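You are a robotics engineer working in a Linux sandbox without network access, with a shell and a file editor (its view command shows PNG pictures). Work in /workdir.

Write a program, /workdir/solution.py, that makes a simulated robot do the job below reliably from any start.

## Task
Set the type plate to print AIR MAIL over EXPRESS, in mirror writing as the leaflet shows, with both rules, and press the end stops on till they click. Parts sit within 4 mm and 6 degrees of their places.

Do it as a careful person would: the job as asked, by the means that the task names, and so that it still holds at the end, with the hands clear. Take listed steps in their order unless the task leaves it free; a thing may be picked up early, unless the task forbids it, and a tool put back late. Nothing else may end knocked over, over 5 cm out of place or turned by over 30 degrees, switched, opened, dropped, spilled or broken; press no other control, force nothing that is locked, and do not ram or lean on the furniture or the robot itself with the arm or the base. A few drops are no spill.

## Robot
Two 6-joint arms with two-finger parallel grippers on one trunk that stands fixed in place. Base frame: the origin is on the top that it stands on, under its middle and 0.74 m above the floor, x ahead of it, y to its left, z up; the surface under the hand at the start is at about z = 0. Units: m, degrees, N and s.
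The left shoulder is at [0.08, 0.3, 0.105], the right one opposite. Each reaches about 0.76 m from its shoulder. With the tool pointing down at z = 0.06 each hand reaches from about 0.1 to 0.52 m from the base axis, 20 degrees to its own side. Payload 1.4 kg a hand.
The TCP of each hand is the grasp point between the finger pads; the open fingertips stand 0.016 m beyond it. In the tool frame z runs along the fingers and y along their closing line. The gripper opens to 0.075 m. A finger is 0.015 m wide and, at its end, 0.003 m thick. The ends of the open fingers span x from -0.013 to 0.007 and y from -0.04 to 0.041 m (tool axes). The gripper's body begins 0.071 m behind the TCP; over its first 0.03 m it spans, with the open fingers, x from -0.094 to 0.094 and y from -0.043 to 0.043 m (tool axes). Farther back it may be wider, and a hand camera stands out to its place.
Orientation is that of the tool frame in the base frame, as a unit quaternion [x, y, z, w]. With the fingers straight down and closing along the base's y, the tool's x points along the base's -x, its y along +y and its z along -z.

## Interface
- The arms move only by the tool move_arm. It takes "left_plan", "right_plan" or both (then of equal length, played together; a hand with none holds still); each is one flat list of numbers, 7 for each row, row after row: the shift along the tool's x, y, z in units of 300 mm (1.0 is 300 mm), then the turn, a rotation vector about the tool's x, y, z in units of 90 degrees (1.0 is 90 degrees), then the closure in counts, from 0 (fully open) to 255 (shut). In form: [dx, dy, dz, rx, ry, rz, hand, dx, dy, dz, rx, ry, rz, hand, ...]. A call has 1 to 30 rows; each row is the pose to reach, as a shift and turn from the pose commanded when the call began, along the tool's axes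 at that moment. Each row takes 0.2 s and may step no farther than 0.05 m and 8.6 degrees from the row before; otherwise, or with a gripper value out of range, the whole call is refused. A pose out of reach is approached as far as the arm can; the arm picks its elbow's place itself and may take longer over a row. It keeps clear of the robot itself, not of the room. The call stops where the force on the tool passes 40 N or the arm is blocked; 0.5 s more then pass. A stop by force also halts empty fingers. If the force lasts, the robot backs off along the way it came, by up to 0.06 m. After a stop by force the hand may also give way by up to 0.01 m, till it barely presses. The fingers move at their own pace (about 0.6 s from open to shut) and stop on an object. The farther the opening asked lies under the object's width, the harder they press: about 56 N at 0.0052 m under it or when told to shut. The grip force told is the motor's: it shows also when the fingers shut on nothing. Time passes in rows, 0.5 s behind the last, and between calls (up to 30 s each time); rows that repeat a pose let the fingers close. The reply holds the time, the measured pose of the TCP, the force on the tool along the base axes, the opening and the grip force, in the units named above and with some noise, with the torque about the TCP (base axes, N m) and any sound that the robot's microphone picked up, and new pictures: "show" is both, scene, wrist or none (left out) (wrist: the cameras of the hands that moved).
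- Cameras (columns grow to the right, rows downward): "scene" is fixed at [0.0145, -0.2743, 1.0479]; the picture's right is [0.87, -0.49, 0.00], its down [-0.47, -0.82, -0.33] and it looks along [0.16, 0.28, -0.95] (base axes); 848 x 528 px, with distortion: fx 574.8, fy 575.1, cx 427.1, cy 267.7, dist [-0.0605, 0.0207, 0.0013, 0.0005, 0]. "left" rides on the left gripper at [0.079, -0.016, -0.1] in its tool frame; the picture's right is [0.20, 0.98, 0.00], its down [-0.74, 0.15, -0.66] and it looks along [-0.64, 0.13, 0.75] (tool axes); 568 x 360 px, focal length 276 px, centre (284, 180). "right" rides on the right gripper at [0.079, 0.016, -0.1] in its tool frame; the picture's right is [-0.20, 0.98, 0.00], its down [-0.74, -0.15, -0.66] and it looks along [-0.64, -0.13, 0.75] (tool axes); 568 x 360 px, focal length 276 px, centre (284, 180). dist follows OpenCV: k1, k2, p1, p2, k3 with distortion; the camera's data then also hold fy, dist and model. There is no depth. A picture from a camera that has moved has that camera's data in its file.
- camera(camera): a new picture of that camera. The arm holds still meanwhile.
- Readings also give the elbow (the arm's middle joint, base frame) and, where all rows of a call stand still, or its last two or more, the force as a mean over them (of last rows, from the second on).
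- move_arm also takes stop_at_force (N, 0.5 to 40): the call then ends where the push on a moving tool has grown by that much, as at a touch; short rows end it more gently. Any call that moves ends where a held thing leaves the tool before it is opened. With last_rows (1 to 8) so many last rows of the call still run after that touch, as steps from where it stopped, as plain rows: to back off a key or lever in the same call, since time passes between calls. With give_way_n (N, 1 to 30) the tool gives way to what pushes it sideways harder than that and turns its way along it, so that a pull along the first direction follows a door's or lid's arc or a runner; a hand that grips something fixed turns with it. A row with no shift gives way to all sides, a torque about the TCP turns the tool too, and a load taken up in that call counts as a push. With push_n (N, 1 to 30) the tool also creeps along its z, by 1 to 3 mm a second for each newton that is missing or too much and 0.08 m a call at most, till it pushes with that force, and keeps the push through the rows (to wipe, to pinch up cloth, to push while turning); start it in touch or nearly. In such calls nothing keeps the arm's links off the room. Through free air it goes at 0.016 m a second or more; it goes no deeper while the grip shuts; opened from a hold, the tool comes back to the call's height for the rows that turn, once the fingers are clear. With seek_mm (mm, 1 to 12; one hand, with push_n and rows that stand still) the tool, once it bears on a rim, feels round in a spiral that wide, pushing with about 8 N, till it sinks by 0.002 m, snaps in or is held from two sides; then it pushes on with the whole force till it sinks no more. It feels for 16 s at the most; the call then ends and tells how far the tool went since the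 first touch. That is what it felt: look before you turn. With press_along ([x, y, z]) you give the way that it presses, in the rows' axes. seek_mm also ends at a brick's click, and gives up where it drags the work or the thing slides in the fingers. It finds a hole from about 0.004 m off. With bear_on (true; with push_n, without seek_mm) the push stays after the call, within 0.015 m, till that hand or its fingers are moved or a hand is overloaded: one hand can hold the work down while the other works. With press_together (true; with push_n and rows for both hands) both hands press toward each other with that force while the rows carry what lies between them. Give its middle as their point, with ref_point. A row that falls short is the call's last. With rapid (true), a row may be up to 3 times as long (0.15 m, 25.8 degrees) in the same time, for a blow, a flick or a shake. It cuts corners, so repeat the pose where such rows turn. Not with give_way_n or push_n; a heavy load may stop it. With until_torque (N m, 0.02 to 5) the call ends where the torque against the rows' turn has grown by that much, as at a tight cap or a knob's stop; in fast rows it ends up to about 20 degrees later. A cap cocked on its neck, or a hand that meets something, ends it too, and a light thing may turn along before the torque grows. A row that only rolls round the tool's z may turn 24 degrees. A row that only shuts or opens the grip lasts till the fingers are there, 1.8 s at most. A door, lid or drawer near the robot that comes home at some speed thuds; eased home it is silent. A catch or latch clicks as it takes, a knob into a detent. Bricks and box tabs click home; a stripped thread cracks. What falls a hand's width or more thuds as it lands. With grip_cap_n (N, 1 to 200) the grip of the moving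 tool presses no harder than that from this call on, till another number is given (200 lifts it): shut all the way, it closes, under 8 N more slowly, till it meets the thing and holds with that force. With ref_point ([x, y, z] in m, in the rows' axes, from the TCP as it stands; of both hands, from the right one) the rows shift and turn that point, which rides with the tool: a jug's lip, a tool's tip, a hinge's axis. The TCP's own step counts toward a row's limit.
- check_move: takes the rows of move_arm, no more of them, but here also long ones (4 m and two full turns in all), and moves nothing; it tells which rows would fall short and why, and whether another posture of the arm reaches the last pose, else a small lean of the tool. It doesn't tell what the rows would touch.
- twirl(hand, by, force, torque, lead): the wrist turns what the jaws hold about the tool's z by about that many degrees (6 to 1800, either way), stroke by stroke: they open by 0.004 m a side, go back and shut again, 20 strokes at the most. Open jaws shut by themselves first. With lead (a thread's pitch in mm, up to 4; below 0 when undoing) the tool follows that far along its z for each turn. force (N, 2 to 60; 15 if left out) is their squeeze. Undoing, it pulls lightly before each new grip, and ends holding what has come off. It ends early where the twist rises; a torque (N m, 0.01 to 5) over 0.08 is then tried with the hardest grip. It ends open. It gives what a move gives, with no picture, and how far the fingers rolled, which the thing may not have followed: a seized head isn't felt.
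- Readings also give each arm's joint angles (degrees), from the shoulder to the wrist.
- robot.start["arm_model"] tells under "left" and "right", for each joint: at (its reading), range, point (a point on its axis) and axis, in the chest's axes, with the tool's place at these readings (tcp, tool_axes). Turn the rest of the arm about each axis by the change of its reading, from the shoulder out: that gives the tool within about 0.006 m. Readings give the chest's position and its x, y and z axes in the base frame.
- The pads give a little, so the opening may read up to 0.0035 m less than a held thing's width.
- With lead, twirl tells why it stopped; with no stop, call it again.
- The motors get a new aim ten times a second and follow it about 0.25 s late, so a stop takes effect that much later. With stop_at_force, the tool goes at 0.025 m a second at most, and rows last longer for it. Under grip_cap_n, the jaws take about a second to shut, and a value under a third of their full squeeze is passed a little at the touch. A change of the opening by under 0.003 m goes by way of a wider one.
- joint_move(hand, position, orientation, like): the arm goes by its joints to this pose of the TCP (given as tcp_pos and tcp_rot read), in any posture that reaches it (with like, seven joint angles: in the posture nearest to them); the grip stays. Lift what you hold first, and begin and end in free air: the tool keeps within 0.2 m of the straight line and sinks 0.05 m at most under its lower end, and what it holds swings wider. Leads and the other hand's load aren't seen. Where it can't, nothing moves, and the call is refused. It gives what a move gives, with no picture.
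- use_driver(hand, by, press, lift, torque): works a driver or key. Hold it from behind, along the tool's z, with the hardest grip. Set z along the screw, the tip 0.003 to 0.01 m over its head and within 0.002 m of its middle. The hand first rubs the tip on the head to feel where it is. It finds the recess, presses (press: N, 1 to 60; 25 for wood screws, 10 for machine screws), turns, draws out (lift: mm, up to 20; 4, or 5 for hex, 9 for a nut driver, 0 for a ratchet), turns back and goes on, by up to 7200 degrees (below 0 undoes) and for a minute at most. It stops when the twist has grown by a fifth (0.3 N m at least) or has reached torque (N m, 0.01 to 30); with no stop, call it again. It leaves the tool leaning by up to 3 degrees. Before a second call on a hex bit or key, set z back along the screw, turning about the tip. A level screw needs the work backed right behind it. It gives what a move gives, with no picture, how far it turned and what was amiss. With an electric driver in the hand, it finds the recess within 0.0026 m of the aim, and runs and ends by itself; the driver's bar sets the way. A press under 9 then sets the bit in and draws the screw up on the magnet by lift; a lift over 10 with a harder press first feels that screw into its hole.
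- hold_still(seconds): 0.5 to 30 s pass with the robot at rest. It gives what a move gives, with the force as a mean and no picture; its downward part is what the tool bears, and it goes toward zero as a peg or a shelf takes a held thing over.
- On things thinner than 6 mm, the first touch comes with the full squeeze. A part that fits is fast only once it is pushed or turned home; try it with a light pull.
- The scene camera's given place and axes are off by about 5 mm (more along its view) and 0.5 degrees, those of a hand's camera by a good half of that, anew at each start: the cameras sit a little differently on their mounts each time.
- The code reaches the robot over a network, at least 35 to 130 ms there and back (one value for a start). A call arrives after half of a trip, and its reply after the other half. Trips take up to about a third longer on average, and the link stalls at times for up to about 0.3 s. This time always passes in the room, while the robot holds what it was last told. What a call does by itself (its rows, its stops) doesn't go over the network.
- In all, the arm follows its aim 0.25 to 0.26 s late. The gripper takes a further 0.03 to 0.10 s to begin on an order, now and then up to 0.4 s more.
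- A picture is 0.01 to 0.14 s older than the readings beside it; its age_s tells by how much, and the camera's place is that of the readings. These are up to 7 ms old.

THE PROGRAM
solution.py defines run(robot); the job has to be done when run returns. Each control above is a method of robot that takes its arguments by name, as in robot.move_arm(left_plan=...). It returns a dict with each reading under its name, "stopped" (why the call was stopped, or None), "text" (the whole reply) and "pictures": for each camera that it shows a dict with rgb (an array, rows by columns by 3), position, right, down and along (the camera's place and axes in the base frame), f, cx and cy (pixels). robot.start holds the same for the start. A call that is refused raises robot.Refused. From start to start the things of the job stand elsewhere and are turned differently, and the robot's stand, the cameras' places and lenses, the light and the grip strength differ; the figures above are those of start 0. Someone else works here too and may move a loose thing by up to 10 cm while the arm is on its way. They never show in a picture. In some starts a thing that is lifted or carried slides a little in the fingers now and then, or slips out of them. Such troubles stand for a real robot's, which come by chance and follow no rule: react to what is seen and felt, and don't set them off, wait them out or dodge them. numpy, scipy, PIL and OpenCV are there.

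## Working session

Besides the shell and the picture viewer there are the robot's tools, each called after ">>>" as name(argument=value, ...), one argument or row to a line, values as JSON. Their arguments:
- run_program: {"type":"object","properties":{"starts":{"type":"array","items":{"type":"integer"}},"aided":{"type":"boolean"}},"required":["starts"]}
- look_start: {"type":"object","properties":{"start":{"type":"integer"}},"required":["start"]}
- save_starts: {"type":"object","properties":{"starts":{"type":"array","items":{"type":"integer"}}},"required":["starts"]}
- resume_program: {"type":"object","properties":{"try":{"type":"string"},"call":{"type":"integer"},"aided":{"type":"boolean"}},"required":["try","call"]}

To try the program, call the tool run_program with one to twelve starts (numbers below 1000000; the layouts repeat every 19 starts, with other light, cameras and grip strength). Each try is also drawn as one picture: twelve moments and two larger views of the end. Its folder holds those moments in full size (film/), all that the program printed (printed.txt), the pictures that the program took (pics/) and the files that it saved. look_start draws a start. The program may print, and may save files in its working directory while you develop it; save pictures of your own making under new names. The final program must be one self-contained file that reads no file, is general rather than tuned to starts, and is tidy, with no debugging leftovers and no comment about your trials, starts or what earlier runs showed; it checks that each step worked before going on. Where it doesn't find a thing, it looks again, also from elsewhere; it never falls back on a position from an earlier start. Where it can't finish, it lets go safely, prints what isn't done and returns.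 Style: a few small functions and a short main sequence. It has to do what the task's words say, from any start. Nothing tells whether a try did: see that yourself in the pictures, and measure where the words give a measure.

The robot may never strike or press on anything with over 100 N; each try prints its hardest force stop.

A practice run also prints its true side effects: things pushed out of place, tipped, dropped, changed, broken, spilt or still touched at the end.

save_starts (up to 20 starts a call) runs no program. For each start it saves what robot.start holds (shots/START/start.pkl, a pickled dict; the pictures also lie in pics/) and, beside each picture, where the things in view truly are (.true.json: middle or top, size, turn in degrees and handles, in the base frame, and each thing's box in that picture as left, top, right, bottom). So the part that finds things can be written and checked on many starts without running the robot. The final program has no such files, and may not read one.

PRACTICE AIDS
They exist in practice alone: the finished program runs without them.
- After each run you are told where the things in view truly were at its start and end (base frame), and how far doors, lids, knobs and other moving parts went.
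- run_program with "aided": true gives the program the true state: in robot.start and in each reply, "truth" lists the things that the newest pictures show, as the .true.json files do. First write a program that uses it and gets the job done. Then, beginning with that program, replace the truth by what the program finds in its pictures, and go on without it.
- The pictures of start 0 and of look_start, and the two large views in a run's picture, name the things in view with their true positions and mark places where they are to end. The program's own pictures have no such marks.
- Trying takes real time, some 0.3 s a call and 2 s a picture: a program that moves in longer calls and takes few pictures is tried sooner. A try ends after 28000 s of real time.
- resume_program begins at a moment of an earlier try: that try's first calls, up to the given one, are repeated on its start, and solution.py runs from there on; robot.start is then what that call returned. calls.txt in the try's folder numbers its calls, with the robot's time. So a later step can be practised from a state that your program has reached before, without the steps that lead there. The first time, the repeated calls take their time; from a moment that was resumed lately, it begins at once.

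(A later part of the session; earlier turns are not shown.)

View /workdir/runs/077_start3014/film.png

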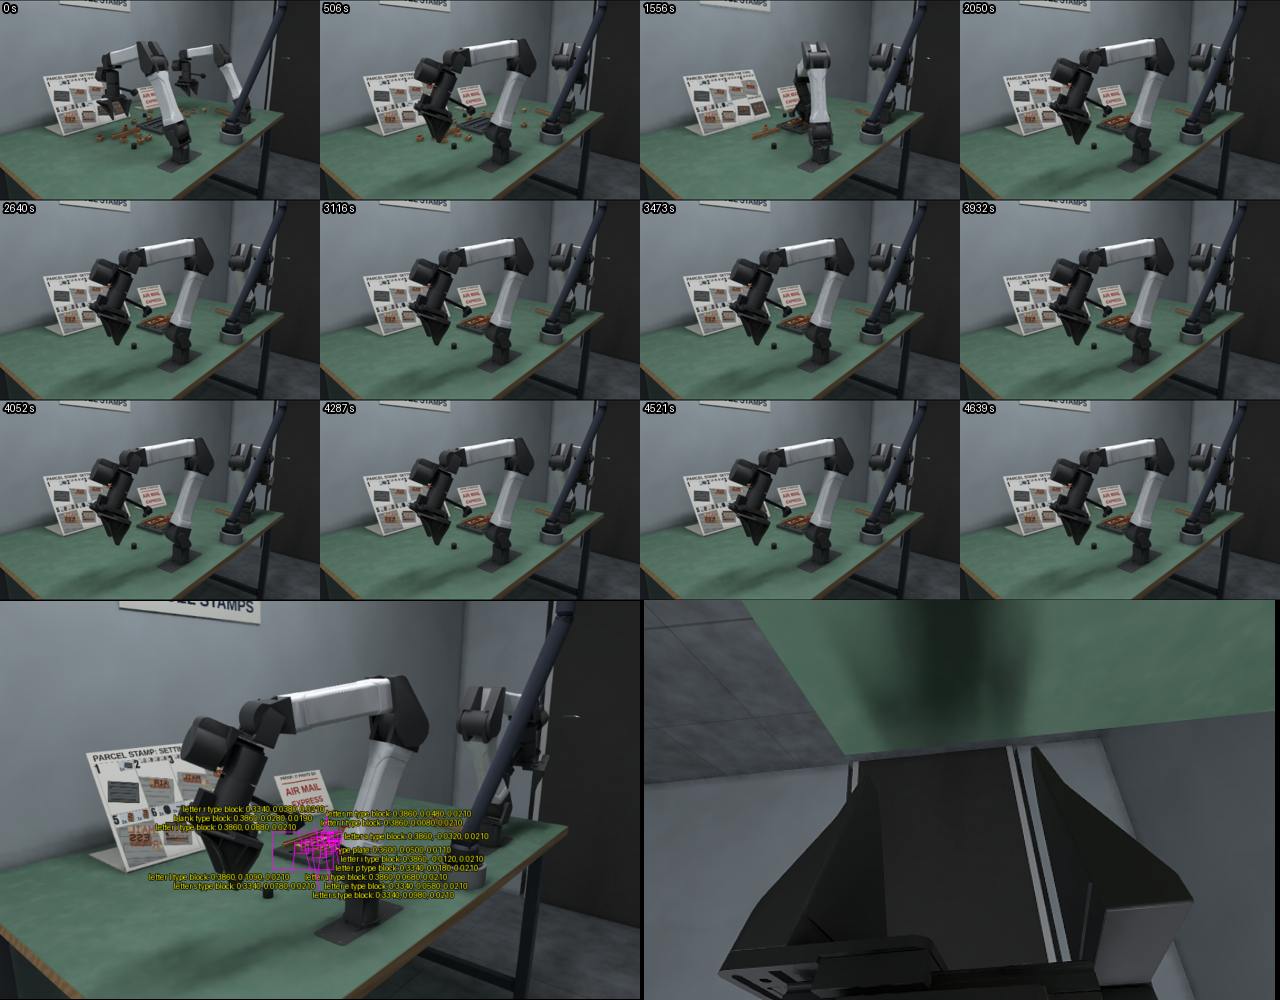

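View /workdir/v/m.png

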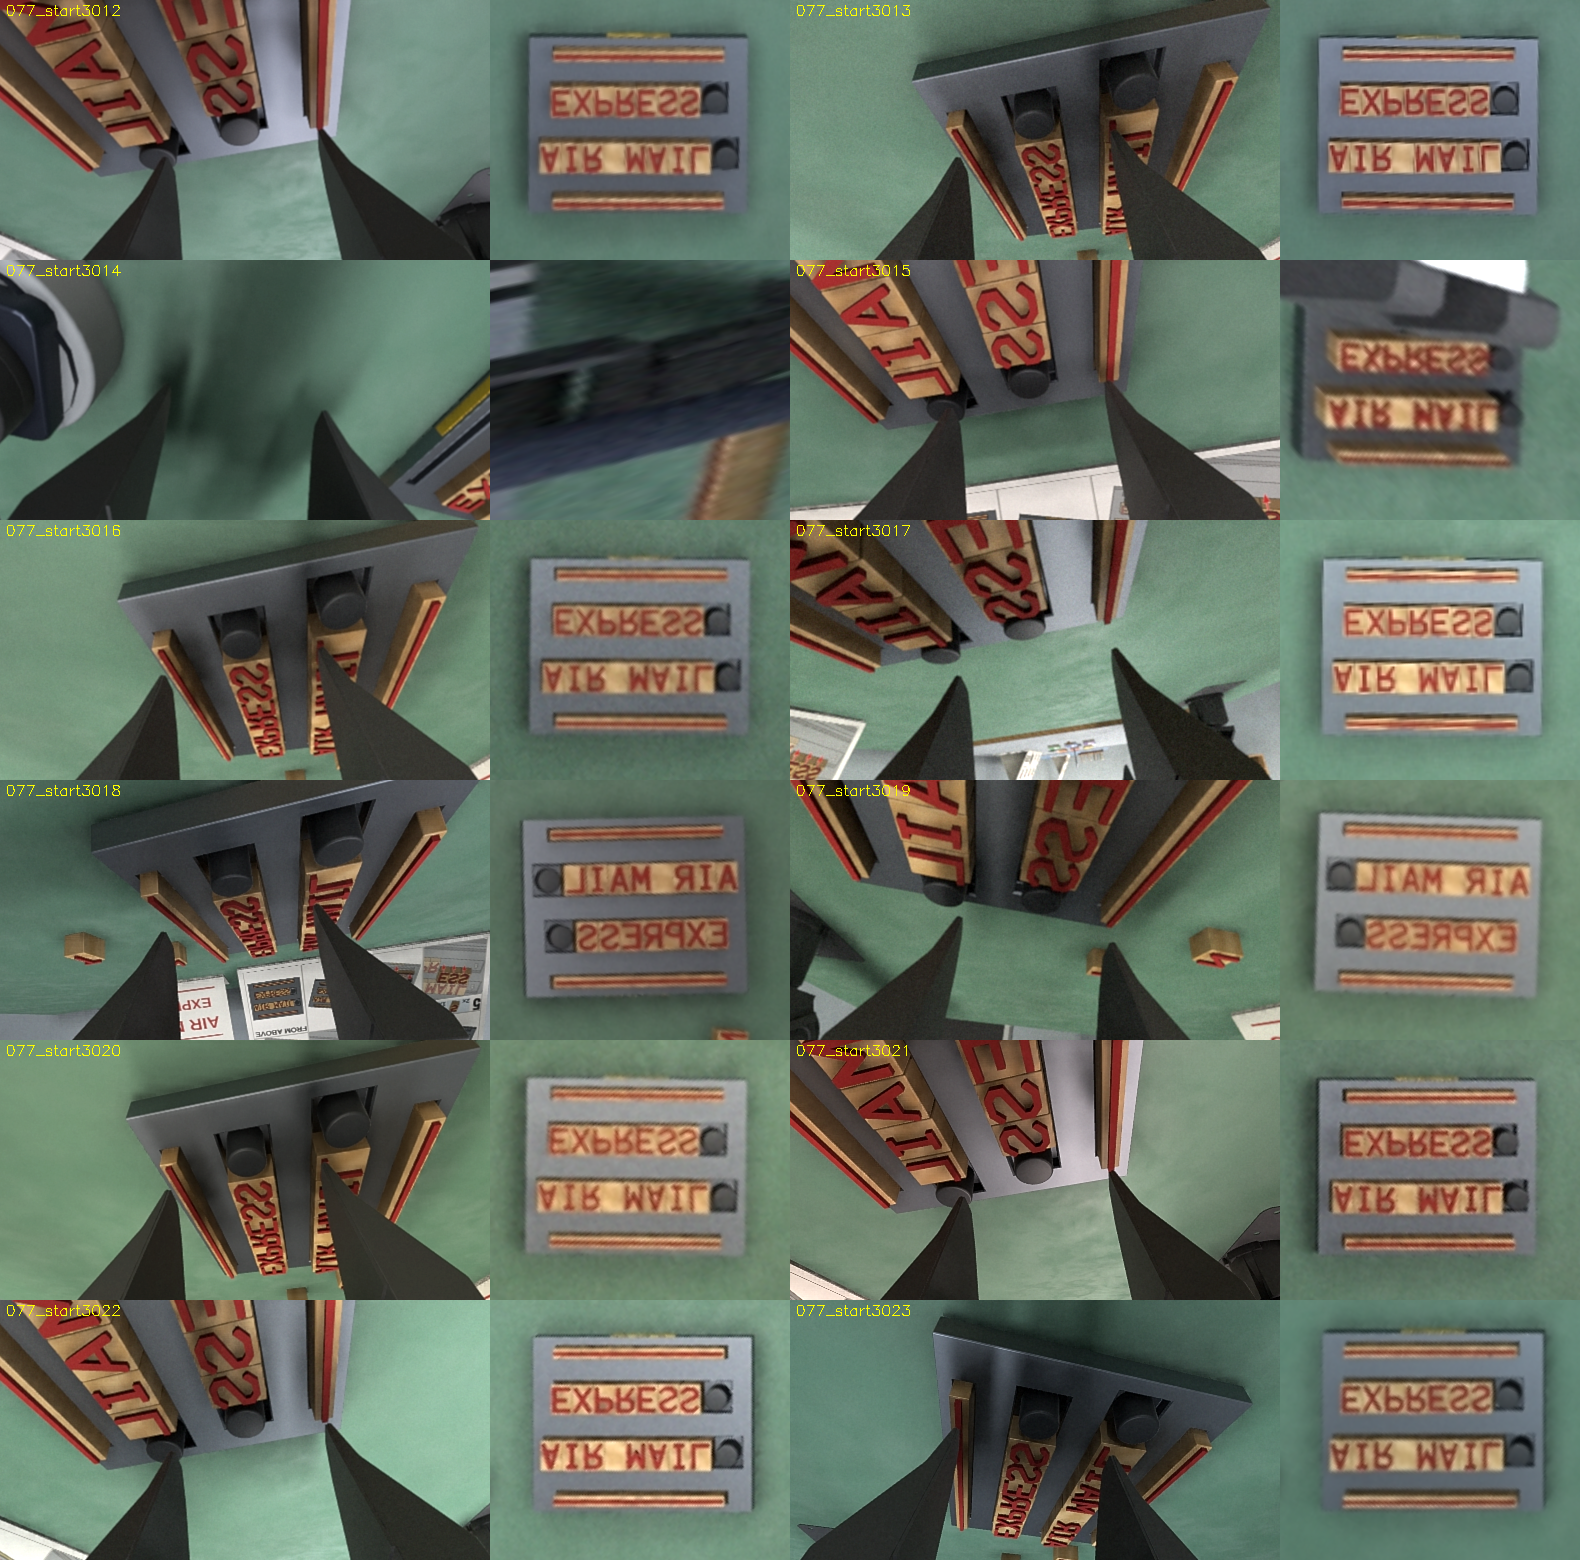

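```bash
cd /workdir && ls runs/077_start3014/pics | grep scene | grep png | tr '\n' ' ' | cut -c1-2500; echo; head -c 1500 runs/077_start3014/calls.txt; echo; wc runs/077_start3014/calls.txt; wc src/*
```

```text
000_scene.png 006_scene.png 013_scene.png 016_scene.png 019_scene.png 035_scene.png 039_scene.png 040_scene.png 061_scene.png 072_scene.png 085_scene.png 101_scene.png 1024_scene.png 1025_scene.png 1056_scene.png 1057_scene.png 1087_scene.png 1088_scene.png 108_scene.png 1118_scene.png 1119_scene.png 1149_scene.png 1150_scene.png 115_scene.png 116_scene.png 1181_scene.png 1182_scene.png 1213_scene.png 1214_scene.png 1244_scene.png 1245_scene.png 124_scene.png 1275_scene.png 1276_scene.png 1306_scene.png 1307_scene.png 132_scene.png 1338_scene.png 1339_scene.png 1371_scene.png 1372_scene.png 1403_scene.png 1404_scene.png 140_scene.png 1434_scene.png 1435_scene.png 1465_scene.png 1466_scene.png 148_scene.png 1496_scene.png 156_scene.png 162_scene.png 168_scene.png 176_scene.png 182_scene.png 188_scene.png 195_scene.png 204_scene.png 210_scene.png 219_scene.png 226_scene.png 232_scene.png 331_scene.png 337_scene.png 360_scene.png 370_scene.png 371_scene.png 564_scene.png 570_scene.png 684_scene.png 689_scene.png 690_scene.png 720_scene.png 739_scene.png 767_scene.png 768_scene.png 800_scene.png 801_scene.png 834_scene.png 835_scene.png 865_scene.png 866_scene.png 898_scene.png 899_scene.png 929_scene.png 930_scene.png 961_scene.png 962_scene.png 993_scene.png 994_scene.png 

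1 13.9 s joint_move
2 15.3 s move_arm
3 16.1 s joint_move
4 17.5 s move_arm
5 17.6 s camera
6 26.6 s move_arm
7 29.4 s move_arm
8 30.2 s move_arm
9 33.0 s move_arm
10 33.1 s camera
11 47.5 s move_arm
12 47.6 s camera
13 59.1 s move_arm
14 59.2 s camera
15 70.5 s move_arm
16 72.0 s move_arm
17 76.9 s move_arm
18 78.4 s move_arm
19 82.6 s move_arm
20 87.5 s move_arm
21 89.7 s move_arm
22 91.4 s move_arm
23 93.8 s move_arm
24 98.0 s move_arm
25 98.1 s camera
26 107.8 s move_arm
27 108.6 s move_arm
28 108.7 s camera
29 123.2 s camera
30 144.2 s move_arm
31 146.7 s move_arm
32 150.1 s move_arm
33 152.2 s move_arm
34 156.0 s move_arm
35 162.4 s move_arm
36 164.6 s move_arm
37 167.7 s move_arm
38 171.2 s move_arm
39 175.4 s move_arm
40 175.6 s check_move
41 175.7 s check_move
42 178.9 s move_arm
43 181.7 s move_arm
44 184.5 s move_arm
45 184.6 s camera
46 200.2 s check_move
47 200.3 s check_move
48 203.7 s move_arm
49 205.8 s move_arm
50 207.2 s move_arm
51 208.6 s move_arm
52 210.2 s move_arm
53 216.5 s move_arm
54 216.7 s camera
55 229.6 s move_arm
56 230.7 s move_arm
57 231.9 s move_arm
58 233.3 s move_arm
59 234.3 s move_arm
60 235.7 s move_arm
61 236.9 s move_arm
62 238.3 s move_arm
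63 241.7 s move_arm
64 245.9 s move_arm
65 246.0 s camera
66 259.6 s move_arm
67 261.9 s move_arm
68 265.1 s move_arm
69 265.5 s check_move
70 265.6 s check_move
71 268.3 s move_arm
72 272.1 s move_arm
73 272.2 s check_move
74 272.4 s check_move
75 279.2 s move_arm
76 282.2 s move_arm
77 287.3 s mov
 1453  5812 32062 runs/077_start3014/calls.txt
    90    286   2271 src/a_geom.py
    55    354   2625 src/b_kin.py
   153    954   7541 src/c_view.py
   217   1714  11474 src/d_shapes.py
   232   1643  12699 src/e_find.py
   188   1069   9740 src/g_arm.py
   152   1105   9196 src/h_bench.py
   353   2704  19138 src/i_plan.py
   413   2472  20736 src/j_hand.py
   223   1048   9950 src/k_job.py
  2076  13349 105370 total
```

```bash
cd /workdir && cat src/k_job.py src/i_plan.py
```

```text
# ---------------------------------------------------------------- the job

PLATE_SEARCH = np.array([(x, y, 0) for x in (0.34, 0.24, 0.44) for y in (-0.07, 0.07, -0.22, 0.22)])


def setting_order():
    """Each part with its pose on the plate, in the leaflet's order: the lines from the right, rules, end stops."""
    steps = []
    for line, (_, wall, middle, _) in zip(TEXT, CHANNELS):
        steps += [(kind, shift(wall - (k + 0.5) * PITCH, middle, PLATE_FLOOR)) for k, kind in enumerate(line)]
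    steps += [("rule", shift(0, middle, PLATE_FLOOR)) for middle in CHANNELS[2:, 2]]
    return steps + [("stop", shift(*pin, PLATE_FLOOR)) for pin in PINS]


class Job:
    def __init__(self, robot):
        self.robot, self.bench = robot, Bench()
        self.arms = [Setter(robot, name, self.bench) for name in SIDES]
        self.survey(robot.start["pictures"]["scene"])

    def survey(self, picture=None):
        """Bring the map up to date from the fixed camera."""
        picture = picture or self.robot.camera(camera="scene")["pictures"]["scene"]
        arms = [body for arm in self.arms for body in arm_bodies(arm.side, arm.joints)]
        view = View(picture, camera_pose(picture), white_balance(picture)).without(arms)
        if self.bench.note_plate(view):
            for arm in self.arms:
                arm.doubt_calibration()
        self.bench.note_ground(view)
        self.bench.note_parts(view, AREA_CENTRE, 0.65)
        trace("survey", self.bench)

    def prepare(self):
        """Move the arms out of the fixed camera's view, map the table and calibrate the arms."""
        for arm in self.arms:
            arm.lift()
            arm.move(tucked_pose(arm.side, arm.joints[0]))
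        self.survey()
        self.stand_back()
        if self.bench.plate is None:
            self.uncover_plate()
        for arm in self.nearest_first(self.bench.plate[:3, 3]):
            self.use(arm)
        return True

    def uncover_plate(self):
        """Look for the plate with the nearer arm's elbow out of the fixed camera's view, then with the hands."""
        arm = self.nearest_first(self.robot.start["pictures"]["scene"]["position"])[0]
        for swing in (75 * DEG, 45 * DEG):
            arm.travel(plan_stretch(arm, self.bench, swing), look=False)
            self.survey()
            if self.bench.plate is not None:
                return
        for point in PLATE_SEARCH:
            arm = self.make_way(self.nearest_first(point)[0])
            if arm.look_at(point, 0.2, back=0.18) and self.bench.note_plate(arm.view()):
                return
        raise Setback("the plate is not in sight")

    def nearest_first(self, point):
        return sorted(self.arms, key=lambda arm: np.linalg.norm(arm_root(arm.side) - point))

    def stand_back(self):
        """Empty the hands, park the arms and take stock."""
        for arm in self.arms:
            arm.lift()
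            if arm.held:
                self.survey()
                arm.lay_aside()
        for arm in self.arms:
            arm.park()
        self.survey()
        return True

    def make_way(self, arm):
        for other in self.arms:
            if other is not arm:
                other.park()
        return arm

    def use(self, arm):
        if not self.make_way(arm).calibrated:
            arm.calibrate()
        return arm

    def candidates(self, kind):
        """Loose parts of this kind, or else the toppled block that is likeliest to be one; and whether they are upright.

        A letter that lies face down looks like the blank, which is the one that has been there longest.
        """
        parts = sorted(self.bench.parts, key=lambda part: part.since)
        blanks = [part for part in parts if part.kind == "blank"]
        blank = blanks[:all(part.kind != "blank" for part in self.bench.placed)]
        upright = blank if kind == "blank" else [part for part in parts if part.kind == kind]
        if upright or kind not in BLOCK_KINDS:
            return upright, True
        toppled = [part for part in parts if part.seen_close and part.kind in ("blank", *TOPPLED) and part not in blank]
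        return toppled[-1:], False

    def inspect(self, point, aside=0.0):
        arm = min(self.arms, key=lambda arm: plan_look(arm, self.bench, point, 0.07, aside)[0])
        self.use(arm).inspect(point, aside)

    def search(self, kind, count, aside):
        """Look for parts of this kind with the fixed camera, then with the hands: at doubtful blocks, then everywhere."""
        self.stand_back()
        blocks = [part for part in self.bench.parts if kind in BLOCK_KINDS and part.kind in BLOCK_KINDS]
        likely = [BLOCK_KINDS.index(other) for other in (kind, "blank", *TOPPLED) if blocks]
        blocks.sort(key=lambda part: -part.evidence[likely].max() / part.evidence.max())
        grid = np.mgrid[0.14:0.7:0.13, -0.52:0.53:0.13, 0:1].reshape(3, -1).T
        grid = grid[map_value(self.bench.table_room, grid) > 0]
        grid = sorted(grid, key=lambda point: np.linalg.norm(point - self.bench.plate[:3, 3]))
        for point in [part.place for part in blocks if aside or not part.seen_close] + grid:
            if len(self.candidates(kind)[0]) >= count:
                return
            self.inspect(point, aside)

    def find(self, kind, count=1):
        for aside in (0, 50 * DEG, -50 * DEG):
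            if len(self.candidates(kind)[0]) < count:
                self.search(kind, count, aside)
            if len(self.candidates(kind)[0]) >= count:
                return self.candidates(kind)
        raise Hopeless(f"no {kind} is found")

    def choose(self, parts, use, aim):
        """The cheapest move that the robot finds clear of itself."""
        for _ in range(15):
            move = plan_move(self.bench, self.arms, parts, use, aim)
            trace("move", move)
            if move.cost > TOO_COSTLY:
                break
            arm = self.use(move.arm)
            arm.open_to(move.grip.opening(move.skew))
            barred = [tool for tool in (move.tool(move.frame), move.goal @ move.grip.tool) if not arm.reaches(tool)]
            if not barred:
                return move
            self.bench.failures += [(arm, tool, 10) for tool in barred]
        raise Setback("the part is out of reach")

    def make_move(self, parts, use, aim):
        """Put one of these parts to its use, or bring it one move nearer to that; whether it has been used."""
        move, failures = self.choose(parts, use, aim), self.bench.failures
        failures.append((move.arm, move.tool(move.frame), 2))
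        move.arm.pick(move)
        failures[-1] = (move.arm, move.goal @ move.grip.tool, 2)
        if move.use == "set":
            move.arm.set_in(aim)
        elif move.use == "rake":
            move.arm.rake(aim)
        elif move.use == "roll":
            move.arm.roll_over(move.goal)
        else:
            move.arm.put_down(move.goal)
        failures.pop()
        return move.use == use

    def rake(self, parts, rules):
        """Sweep the nearest of these far parts nearer with another one of these rules; a letter is read first."""
        part = min(parts, key=lambda part: remoteness(self.arms, part))
        kind, rules = part.kind, [rule for rule in rules if rule is not part]
        if kind in GLYPHS:
            self.inspect(part.place)
        if part in self.bench.parts and part.kind == kind and self.make_move(rules, "rake", part):
            self.stand_back()
            self.inspect(part.place)

    def steps_left(self):
        return setting_order()[len(self.bench.placed):]

    def count_left(self, kind):
        return sum(other == kind for other, _ in self.steps_left())

    def due(self):
        """The like parts to move next, whether they are upright, and their slot.

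        Remote rules and stops are fetched before a rule is set, while there still is one to rake with.
        """
        steps = self.steps_left()
        for kind, slot in steps * (steps[0][0] == "rule"):
            count = self.count_left(kind)
            part = sorted(self.find(kind, count)[0], key=lambda part: remoteness(self.arms, part))[count - 1]
            if remoteness(self.arms, part) > REMOTE:
                return [part], True, slot
        return *self.find(steps[0][0]), steps[0][1]

    def place_next(self):
        """Bring the next part into its slot, or one move nearer to it; whether it is in."""
        stray = self.bench.dropped and self.use(self.nearest_first(self.bench.plate[:3, 3])[0]).find_stray()
        self.bench.dropped = bool(stray)
        parts, upright, slot = ([stray], False, None) if stray else self.due()
        rules = self.count_left("rule")
        if rules > (parts[0].kind == "rule") and all(out_of_reach(self.arms, self.bench, part) for part in parts):
            self.rake(parts, self.find("rule", rules)[0])
            return False
        return self.make_move(parts, "set" if upright else "roll", slot) and upright

    def persist(self, step):
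        """Repeat a step till it is done, standing back after each setback; False if that leads nowhere."""
        troubled = False
        for _ in range(24):
            try:
                if troubled:
                    troubled = not self.stand_back()
                if step():
                    return True
            except (Setback, self.robot.Refused) as trouble:
                print(f"Setback: {trouble}.")
                trace("setback", trouble)
                troubled = True
            except Hopeless as trouble:
                print(f"Giving up: {trouble}.")
                break
        return False


def run(robot):
    job = Job(robot)
    going = job.persist(job.prepare)
    while going and job.steps_left():
        going = job.persist(job.place_next)
    job.persist(job.stand_back)
    print("The plate is set." if going else "Not set: " + ", ".join(kind for kind, _ in job.steps_left()))
# ---------------------------------------------------------------- choosing grips and paths

HOVER, TIP_HEIGHT, FINGER_GAP = 50 * MM, 11 * MM, 8 * MM
REGRIP_COST, TOO_COSTLY = 1.0, 20.0
EASY_REACH, REMOTE = 0.58, 0.62
LEANS = (-30, -15, 0, 15, 25, 35, 45, 50, 54)
ROLL, ROLLING_GRIPS = 72 * DEG, [(0, 42), (0, 50), (180, -30), (180, -22)]
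SKEWS = np.radians([0, -15, 15, -28, 28, -40, 40])
PAD = np.array([[7, 0, -20], [7, 0, 16], [-5.5, 0, 16], [-37.4, 0, -20]]) * MM
# Balls round the hand, in the tool frame; points of the right hand, and how far they keep from a post of the robot.
HAND_POINTS = np.array([[0, 0, 0], [-30, 0, -40], [85, 0, -112], [-40, 0, -85]]) * MM
HAND_RADII = np.array([28, 45, 35, 58]) * MM
POST_POINTS = np.array([[0, 0, 0], [-30, 0, -40], [105, 23, -107], [-28, 0, -80]]) * MM
POST_DISTANCES = np.array([75, 80, 66, 130]) * MM
HAND_FLANKS = np.array(list(itertools.product(range(-90, 107, 28), (-44, 44), (-76, -105)))) * MM
BOARD_SLOPE, TUCKED_REACH = 0.15, 0.29
RAKE_POINTS = np.array(list(itertools.product(range(-80, 81, 10), (-5, 5), (0, 23)))) * MM
RAKE_GAP, RAKE_HEIGHT, STROKES = 12 * MM, 6 * MM, np.array([50, 75, 100, 140, 190]) * MM


@dataclass(eq=False)
class Grip:
    """The tool's pose in the frame of a part, the width held, and whether it serves to "set", "roll" or "rake"."""
    tool: np.ndarray
    width: float
    cost: float = 0.0
    use: str = None
    middle: np.ndarray = None

    def swing(self, skew):
        """How a part moves that lies askew between the pads when they shut."""
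        return shift(*self.middle) @ flat_pose(0, 0, skew) @ shift(*-self.middle)

    def opening(self, skew):
        return self.width + 2 * FINGER_GAP + 30 * MM * np.tan(np.abs(skew))


@dataclass
class Move:
    """A pick; the part is then set in the plate, rolled over, used as a rake, or put on the table for a new grip."""
    cost: float
    arm: Arm
    part: Part
    frame: np.ndarray
    grip: Grip
    skew: float
    goal: np.ndarray
    use: str
    toppled: bool

    def tool(self, frame):
        """Where the hand takes the part from this pose."""
        return frame @ self.grip.swing(self.skew) @ self.grip.tool


def pad_pose(lean):
    """Tool pose at which the pads lie over the middle of a part, their tips above the rim of a channel."""
    tool = tool_pose((0, 0, 0), 0, lean)
    outline = apply(tool, np.linspace(PAD[:-1], PAD[1:], 40).reshape(-1, 3))
    height = TIP_HEIGHT - outline[:, 2].min()
    touching = outline[outline[:, 2] + height <= BODY, 0]
    return shift(-(touching.min() + touching.max()) / 2, 0, height) @ tool


@lru_cache(maxsize=None)
def grips_for(kind):
    """A rule is set held off its middle, so that the camera sees one end; a block, a little away from its neighbour."""
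    grips, shape, block = [], SHAPES[kind], kind in BLOCK_KINDS
    offsets = (-30, -68, 68) if kind == "rule" else (0,)
    for quarter, lean, offset in itertools.product(range(0, 4, 1 if block else 2), LEANS, offsets):
        side = flat_pose(0, 0, quarter * np.pi / 2)
        middle = apply(side, [(offset - 6 * (block and lean > 45)) * MM, 0, 0]) - [3 * MM * (block and quarter % 2 == 0), 0, 0]
        cost = 0.3 * ((lean - 12) / 30) ** 2 + 0.8 * (lean > 45) + 0.6 * (offset != offsets[0])
        sets = quarter % 2 == 0 and offset == offsets[0] and 15 * block <= lean <= (45 if kind == "rule" else 35)
        use = "set" if sets else "rake" if (quarter, lean, offset) == (0, 35, -68) else None
        grips.append(Grip(shift(*middle) @ side @ pad_pose(lean * DEG), 2 * shape.half[1 - quarter % 2], cost, use, middle))
    for heading, lean in ROLLING_GRIPS * block:
        tool = tool_pose(UP * shape.height / 2, heading * DEG, lean * DEG) @ shift(-1 * MM, 0, -14 * MM)
        grips.append(Grip(tool, 2 * shape.half[1], 0.4, "roll", np.zeros(3)))
    return grips


def tipped(kind):
    """Pose of a part that has been rolled forward so far that it falls on its next face."""
    frame = pose(turn((0, ROLL, 0)))
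    return raised(frame, -apply(frame, SHAPES[kind].corners)[:, 2].min())


def drawn_back(tools, height):
    """Raised by that much and, where the fingers lean far forward, also backed off, so as to stay within reach."""
    tools = raised(tools, height)
    tools[..., :2, 3] -= 0.5 * height * tools[..., :2, 2] * (tools[..., 2:3, 2] > -np.cos(40 * DEG))
    return tools


def squeeze(room, comfort):
    """A cost that is nought with comfortable room, one with none, and grows fast beyond."""
    return np.clip(1 - room / comfort, 0, None) ** 3


def arm_balls(side, tools, joints):
    """Middles and radii of balls round the hand, the wrist's motor and the forearm."""
    swing, pitch = joints[..., 0], joints[..., 1:4].sum(-1)
    outward = np.stack([np.cos(swing) * np.sin(pitch), np.sin(swing) * np.sin(pitch), np.cos(pitch)], -1)
    wrist = apply(tools, -(TOOL_OFFSET @ TOOL_AXES)[None])
    forearm = wrist + (arm_root(side) - wrist) * [[0.2, 0.2, 0], [0.4, 0.4, 0]]
    points = np.concatenate([apply(tools, HAND_POINTS), wrist + 0.06 * outward[..., None, :], forearm], -2)
    return points, np.append(HAND_RADII, [0.04] * 3)


def board_room(bench, points, radii):
    """Distance of some balls from the boards, which lean backward."""
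    return (map_value(bench.tall_room, points) + BOARD_SLOPE * points[..., 2] - radii).min(-1)


def post_distances(side, points):
    """Distances from the arm's own axis, from the trunk and, less some room, from the other arm's axis."""
    posts = (arm_root(side), 0), (np.zeros(3), 0), (arm_root(-side), 30 * MM)
    return np.min([np.linalg.norm((points - post)[..., :2], axis=-1) - more for post, more in posts], 0)


def pose_cost(arm, bench, tools, board_comfort=30 * MM, edge_cost=1.5):
    """How near a stack of tool poses comes to the joints' limits, the robot itself, the boards and the table's edge."""
    joints = arm.calibration.joints(tools)
    cost = np.where(joint_room(joints) < 1.5 * DEG, 1e3, 3 * squeeze(joint_room(joints), 16 * DEG))
    posts = post_distances(arm.side, apply(tools, POST_POINTS * [1, -arm.side, 1])) - POST_DISTANCES
    points, radii = arm_balls(arm.side, tools, joints)
    if arm.held:
        load = apply(tools @ arm.hold, arm.held.shape.outline)
        posts = np.concatenate([posts, post_distances(arm.side, load) - 55 * MM], -1)
        points, radii = np.concatenate([points, load], -2), np.append(radii, np.zeros(load.shape[-2]))
    overhang = np.minimum(radii - map_value(bench.table_room, points), post_distances(arm.side, points) + radii - TUCKED_REACH)
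    cost += edge_cost * np.clip(overhang.max(-1) / (30 * MM), 0, 1)
    return cost + 3 * squeeze(posts.min(-1), 25 * MM) + 3 * squeeze(board_room(bench, points, radii), board_comfort)


def grip_cost(arm, bench, frames, grip, but=None, skews=0.0, in_plate=False):
    """Cost of holding a part so, in each of a stack of poses, and of lifting it from there."""
    tools = frames @ grip.tool
    cost = grip.cost + np.maximum(pose_cost(arm, bench, tools), pose_cost(arm, bench, drawn_back(tools, HOVER)))
    for tool, penalty in [failure for other, *failure in bench.failures if other is arm]:
        alike = (tools[..., :3, :3] * tool[:3, :3]).sum((-1, -2)) > 1 + 2 * np.cos(8 * DEG)
        cost += penalty * (alike & (np.linalg.norm(tools[..., :3, 3] - tool[:3, 3], axis=-1) < 18 * MM))
    camera = apply(tools, np.array([[75, 0, -100]]) * MM)
    cost += 3 * squeeze(np.minimum(bench.room(camera, but), camera[..., 2])[..., 0] - 22 * MM, 12 * MM)
    if in_plate:
        return cost
    across = np.multiply.outer(grip.opening(skews) / 2 + 3 * MM, [[0, 1, 0], [0, -1, 0]] * 3)
    fingers = across + np.repeat([[0, 0, 12], [-15, 0, 0], [-35, 0, -20]], 2, 0) * MM
    return cost + 3 * squeeze(bench.room(apply(tools, fingers), but).min(-1) - 7 * MM, 8 * MM)


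def picking_costs(arm, bench, part, grip):
    """Cost of a grip for each frame in which the part looks the same, and for each skew."""
    skews = SKEWS[:{"rule": None, "stop": 1}.get(part.kind, 3)]
    frames, halfway = (part.alike()[:, None] @ [grip.swing(share * skew) for skew in skews] for share in (1, 0.5))
    room = bench.room(apply(np.array([frames, halfway]), part.shape.outline), part).min((0, -1))
    squaring = (skews != 0) * (0.5 + 3 * np.abs(skews) + 5 * squeeze(room, 20 * MM))
    return grip_cost(arm, bench, frames, grip, part, skews) + squaring


def last_move(bench, arm, grip, kind, use, aim):
    """Cost and goal of the move that sets a part in a slot, rakes another one near with it, or rolls it over."""
    if grip.use != use:
        return np.inf, None
    if use == "set":
        return grip_cost(arm, bench, bench.plate @ aim[None], grip, in_plate=True)[0], bench.plate @ aim
    if use == "rake":
        return plan_stroke(arm, bench, aim, grip)[:2]
    frames, room = bench.free_frames(kind)
    goals = frames @ shift(-10 * MM) @ tipped(kind)
    cost = grip_cost(arm, bench, goals, grip) + lying_cost(bench, frames, room)
    return cost.min(), goals.reshape(-1, 4, 4)[cost.argmin()]


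def plan_move(bench, arms, parts, use, aim):
    """The first move on the cheapest way of one of these like parts to its last move, with up to two regrips.

    A part that is remote or has fallen on the plate is always put down first.
    """
    kind = parts[0].kind
    ways = [(arm, grip) for arm in arms for grip in grips_for(kind)]
    ending, goals = zip(*[last_move(bench, arm, grip, kind, use, aim) for arm, grip in ways])
    ending = np.array(ending)
    picking = [np.array([picking_costs(arm, bench, part, grip) for arm, grip in ways]) for part in parts]
    staging, spots = np.full(len(ways), np.inf), [None] * len(ways)
    directs = [ending + (np.inf if part.astray or remoteness(arms, part) > REMOTE else 0) for part in parts]
    if min((costs[..., 0].min(1) + direct).min() for costs, direct in zip(picking, directs)) > ending.min() + REGRIP_COST:
        staging, spots = staging_costs(bench, ways, kind, ending)
    moves = []
    for part, costs, direct in zip(parts, picking, directs):
        regrip = staging + REGRIP_COST * (1 + part.regrips)
        total = costs + regrip[:, None, None]
        total[..., 0] = costs[..., 0] + np.minimum(direct, regrip)[:, None]
        way, alike, skew = np.unravel_index(total.argmin(), total.shape)
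        arm, grip = ways[way]
        end = (goals[way], use) if skew == 0 and direct[way] <= regrip[way] else (spots[way], None)
        moves.append(Move(total.min(), arm, part, part.alike()[alike], grip, SKEWS[skew], *end, use == "roll"))
    return min(moves, key=lambda move: move.cost)


def lying_cost(bench, frames, room):
    return 2 * squeeze(room - 15 * MM, 25 * MM) + 0.3 * np.linalg.norm(frames[..., :2, 3] - bench.plate[:2, 3], axis=-1)


def staging_costs(bench, ways, kind, ending):
    """For each way to hold a part: the cost of going on by way of a spot on the table, and the best spot."""
    frames, room = bench.free_frames(kind)
    if not len(frames):
        return np.full(len(ways), np.inf), [None] * len(ways)
    holding = np.array([grip_cost(arm, bench, frames, grip) for arm, grip in ways])
    lying = lying_cost(bench, frames, room)
    onward = ending
    for _ in range(2):
        value = (holding + onward[:, None, None]).min(0)
        value = np.min([np.roll(value, 12 * k // SHAPES[kind].turns, 1) for k in range(SHAPES[kind].turns)], 0)
        via = (holding + lying + value).reshape(len(ways), -1)
        onward = np.minimum(ending, via.min(1) + REGRIP_COST)
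    return via.min(1), frames.reshape(-1, 4, 4)[via.argmin(1)]


def swept(part, point, way):
    """Where a part ends that is pushed along this way at a point: a block squares up, a rule swings about its far end."""
    before, heading = 2.1 * (part.place - point), np.arctan2(way[1], way[0])
    swing = wrap(heading - yaw_of(part.frame), np.pi / 2)
    if part.kind == "rule":
        swing = np.angle(complex(*(before - way)[:2]) / complex(*before[:2]))
    return shift(*point + way) @ flat_pose(0, 0, swing) @ shift(*-point) @ part.frame


def raking_frames(part, point, way):
    """Poses of a rule that lies on its side behind a point of a part, face toward it, its end sloping down."""
    behind = min(((point - apply(part.frame, part.shape.outline)) @ unit(way)).max(), 17 * MM)
    start = flat_pose(*point[:2], np.arctan2(way[1], way[0])) @ shift(-behind - RAKE_GAP, 0, RAKE_HEIGHT)
    frames = []
    for side, slope, beyond in itertools.product((1, -1), np.radians([18, 24, 30]), (10 * MM, 18 * MM)):
        rotation = turn(UP * side * np.pi / 2) @ turn((0, slope, 0)) @ turn((side * 84 * DEG, 0, 0))
        frames.append(start @ pose(rotation, (0, side * beyond, 0)) @ shift(-80 * MM, side * 5 * MM, -BODY))
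    return frames


def arm_distance(arms, points):
    """How far these points lie from the axis of the nearer arm."""
    return np.min([np.linalg.norm((points - arm_root(arm.side))[..., :2], axis=-1) for arm in arms], 0)


def near_end(arms, part):
    """The middle of a part or, of a rule, a point near the end that is nearer to these arms."""
    ends = apply(part.frame, np.outer([-1, 1], [55 * MM * (part.kind == "rule"), 0, 0]))
    return ends[arm_distance(arms, ends).argmin()]


def remoteness(arms, part):
    return arm_distance(arms, near_end(arms, part))


def out_of_reach(arms, bench, part):
    """Whether a part lies so far off that it is easier to sweep it nearer than to pick it."""
    picking = (picking_costs(arm, bench, part, grip).min() for arm in arms for grip in grips_for(part.kind))
    sweeping = (plan_stroke(arm, bench, part, grip)[0] for arm in arms for grip in grips_for("rule") if grip.use == "rake")
    return remoteness(arms, part) > REMOTE and min(picking) > min(sweeping) + 2 * REGRIP_COST


def plan_stroke(arm, bench, part, grip):
    """The best stroke to sweep a part nearer: its cost, the rule's first pose, its way, and where the part ends."""
    point = near_end([arm], part)
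    headings = polar(arm.side, shift(*point))[0] + np.radians(range(-80, 81, 10))
    ways = np.array([turn(UP * heading) @ (-length, 0, 0) for heading in headings for length in STROKES])
    shares = np.linspace(0, 1, 7)
    path = np.array([[swept(part, point, share * way) for way in ways] for share in shares[1:]])
    outline = apply(path, part.shape.outline)
    room = np.minimum(bench.room(outline, part), map_value(bench.table_room, outline) - 20 * MM).min(-1)
    cost = 30 * np.maximum(arm_distance([arm], point + ways) - EASY_REACH, 0)
    cost += 6 * squeeze(room.min(0), 20 * MM) + 3 * squeeze(room[-1], 70 * MM)
    rakes = np.array([raking_frames(part, point, way) for way in ways])
    stroke = np.array([[shift(*share * (way + RAKE_GAP * unit(way))) for way in ways] for share in shares])[:, :, None] @ rakes
    points = np.concatenate([apply(stroke, RAKE_POINTS), apply(stroke @ grip.tool, HAND_FLANKS)], -2)
    room = np.minimum(bench.room(points, part).min(0), box_distance(points[0], part.frame, part.shape.hull)).min(-1)
    cost = cost[:, None] + 6 * squeeze(room, 16 * MM) + grip_cost(arm, bench, stroke[::3], grip, in_plate=True).max(0)
    way, rake = np.unravel_index(cost.argmin(), cost.shape)
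    return cost.min(), rakes[way, rake], ways[way] + RAKE_GAP * unit(ways[way]), path[-1, way]


def polar(side, tool):
    """A tool pose as swing, radius, height, heading against the swing, and tilt."""
    out = tool[:3, 3] - arm_root(side)
    swing, heading = np.arctan2(out[1], out[0]), yaw_of(tool @ np.diag([-1.0, 1, -1, 1]))
    tilt = turn_vector(turn(-UP * heading) @ tool[:3, :3] @ np.diag([-1.0, 1, -1]))
    return np.array([swing, np.hypot(*out[:2]), tool[2, 3], wrap(heading - swing), *tilt])


def from_polar(side, numbers):
    swing, radius, height, heading = numbers[:4]
    place = arm_root(side) * [1, 1, 0] + [radius * np.cos(swing), radius * np.sin(swing), height]
    return pose(turn(UP * (swing + heading)) @ turn(numbers[4:]) @ np.diag([-1.0, 1, -1]), place)


def follow(arm, route):
    """Closely spaced poses along a route that is given in polar numbers, raised where the load would swing low."""
    poses = []
    for a, b in zip(route, route[1:]):
        change = b - a
        length = np.linalg.norm(change[:3] * [max(a[1], b[1]), 1, 1])
        count = int(max(length / (29 * MM), np.linalg.norm([change[0] + change[3], *change[4:]]) / (7.2 * DEG))) + 1
        poses += [from_polar(arm.side, a + change * (k + 1) / count) for k in range(count)]
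    poses = np.array(poses)
    if arm.held:
        poses[:-1, 2, 3] += np.maximum(HOVER - apply(poses[:-1] @ arm.hold, arm.held.shape.hull)[..., 2].min(-1), 0)
    return poses


def plan_path(arm, bench, goal):
    """Poses round the arm's axis to the goal, drawn in or out for the swing as far as it takes to keep clear."""
    first, last = polar(arm.side, arm.tool), polar(arm.side, goal)
    paths = [follow(arm, [first, last])]
    if pose_cost(arm, bench, paths[0], 90 * MM).max() < 0.3:
        return paths[0]
    for radius, shares in itertools.product((0.225, 0.28, 0.34, 0.42), ([0, 1], [0, 0.7], [0.3, 1], [0.3, 0.7])):
        corners = first + np.outer(shares, last - first)
        corners[:, 1], corners[:, 5] = radius, corners[:, 5].clip(-30 * DEG, 0)
        paths.append(follow(arm, [first, *corners, last]))
    return min(paths, key=lambda path: (pose_cost(arm, bench, path) + 0.3 * pose_cost(arm, bench, path, 90 * MM) + 0.08).sum())


def plan_look(arm, bench, point, height, aside=0.0, back=0.0):
    """Cost and pose for a steep look at a point, if possible turned aside and drawn back by that much."""
    swing = polar(arm.side, shift(*point))[0]
    options = np.array(list(itertools.product(np.radians(range(-105, 106, 15)), np.radians([-20, 0, 15, 30, 45]),
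                                              (0, 0.04, 0.08, 0.13, 0.18))))
    tools = np.array([tool_pose(point, swing + heading, lean) for heading, lean, _ in options])
    tools[:, :2, 3] -= options[:, 2:] * np.column_stack([np.cos(swing + options[:, 0]), np.sin(swing + options[:, 0])])
    tools[:, 2, 3] = height
    cost = pose_cost(arm, bench, tools, edge_cost=9) + np.abs(options - [aside, 0, back]) @ [0.4, 0.6, 6]
    return cost.min(), tools[cost.argmin()]


def plan_stretch(arm, bench, swing):
    """A pose with the arm stretched out, swung about this far outward."""
    swings = np.radians(range(0, 91, 5))
    tools = np.array([from_polar(arm.side, [arm.side * other, 0.36, 0.14, 0, 0, 10 * DEG, 0]) for other in swings])
    return tools[(pose_cost(arm, bench, tools, 50 * MM, edge_cost=9) + np.abs(swings - swing)).argmin()]


def tucked_pose(side, swing):
    return from_polar(side, [swing, 0.225, 0.14, 0, 0, -25 * DEG, 0])


def parking_swing(arm, bench, widest):
    """How far the tucked arm can swing outward before it nears a board or wall."""
    swings = arm.side * np.arange(0, widest + DEG, 5 * DEG)
    tools = np.array([tucked_pose(arm.side, swing) for swing in swings])
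    room = board_room(bench, *arm_balls(arm.side, tools, inverse(arm.side, tools)))
    return swings[max(0, np.cumprod(room > 50 * MM).sum() - 1)]
```

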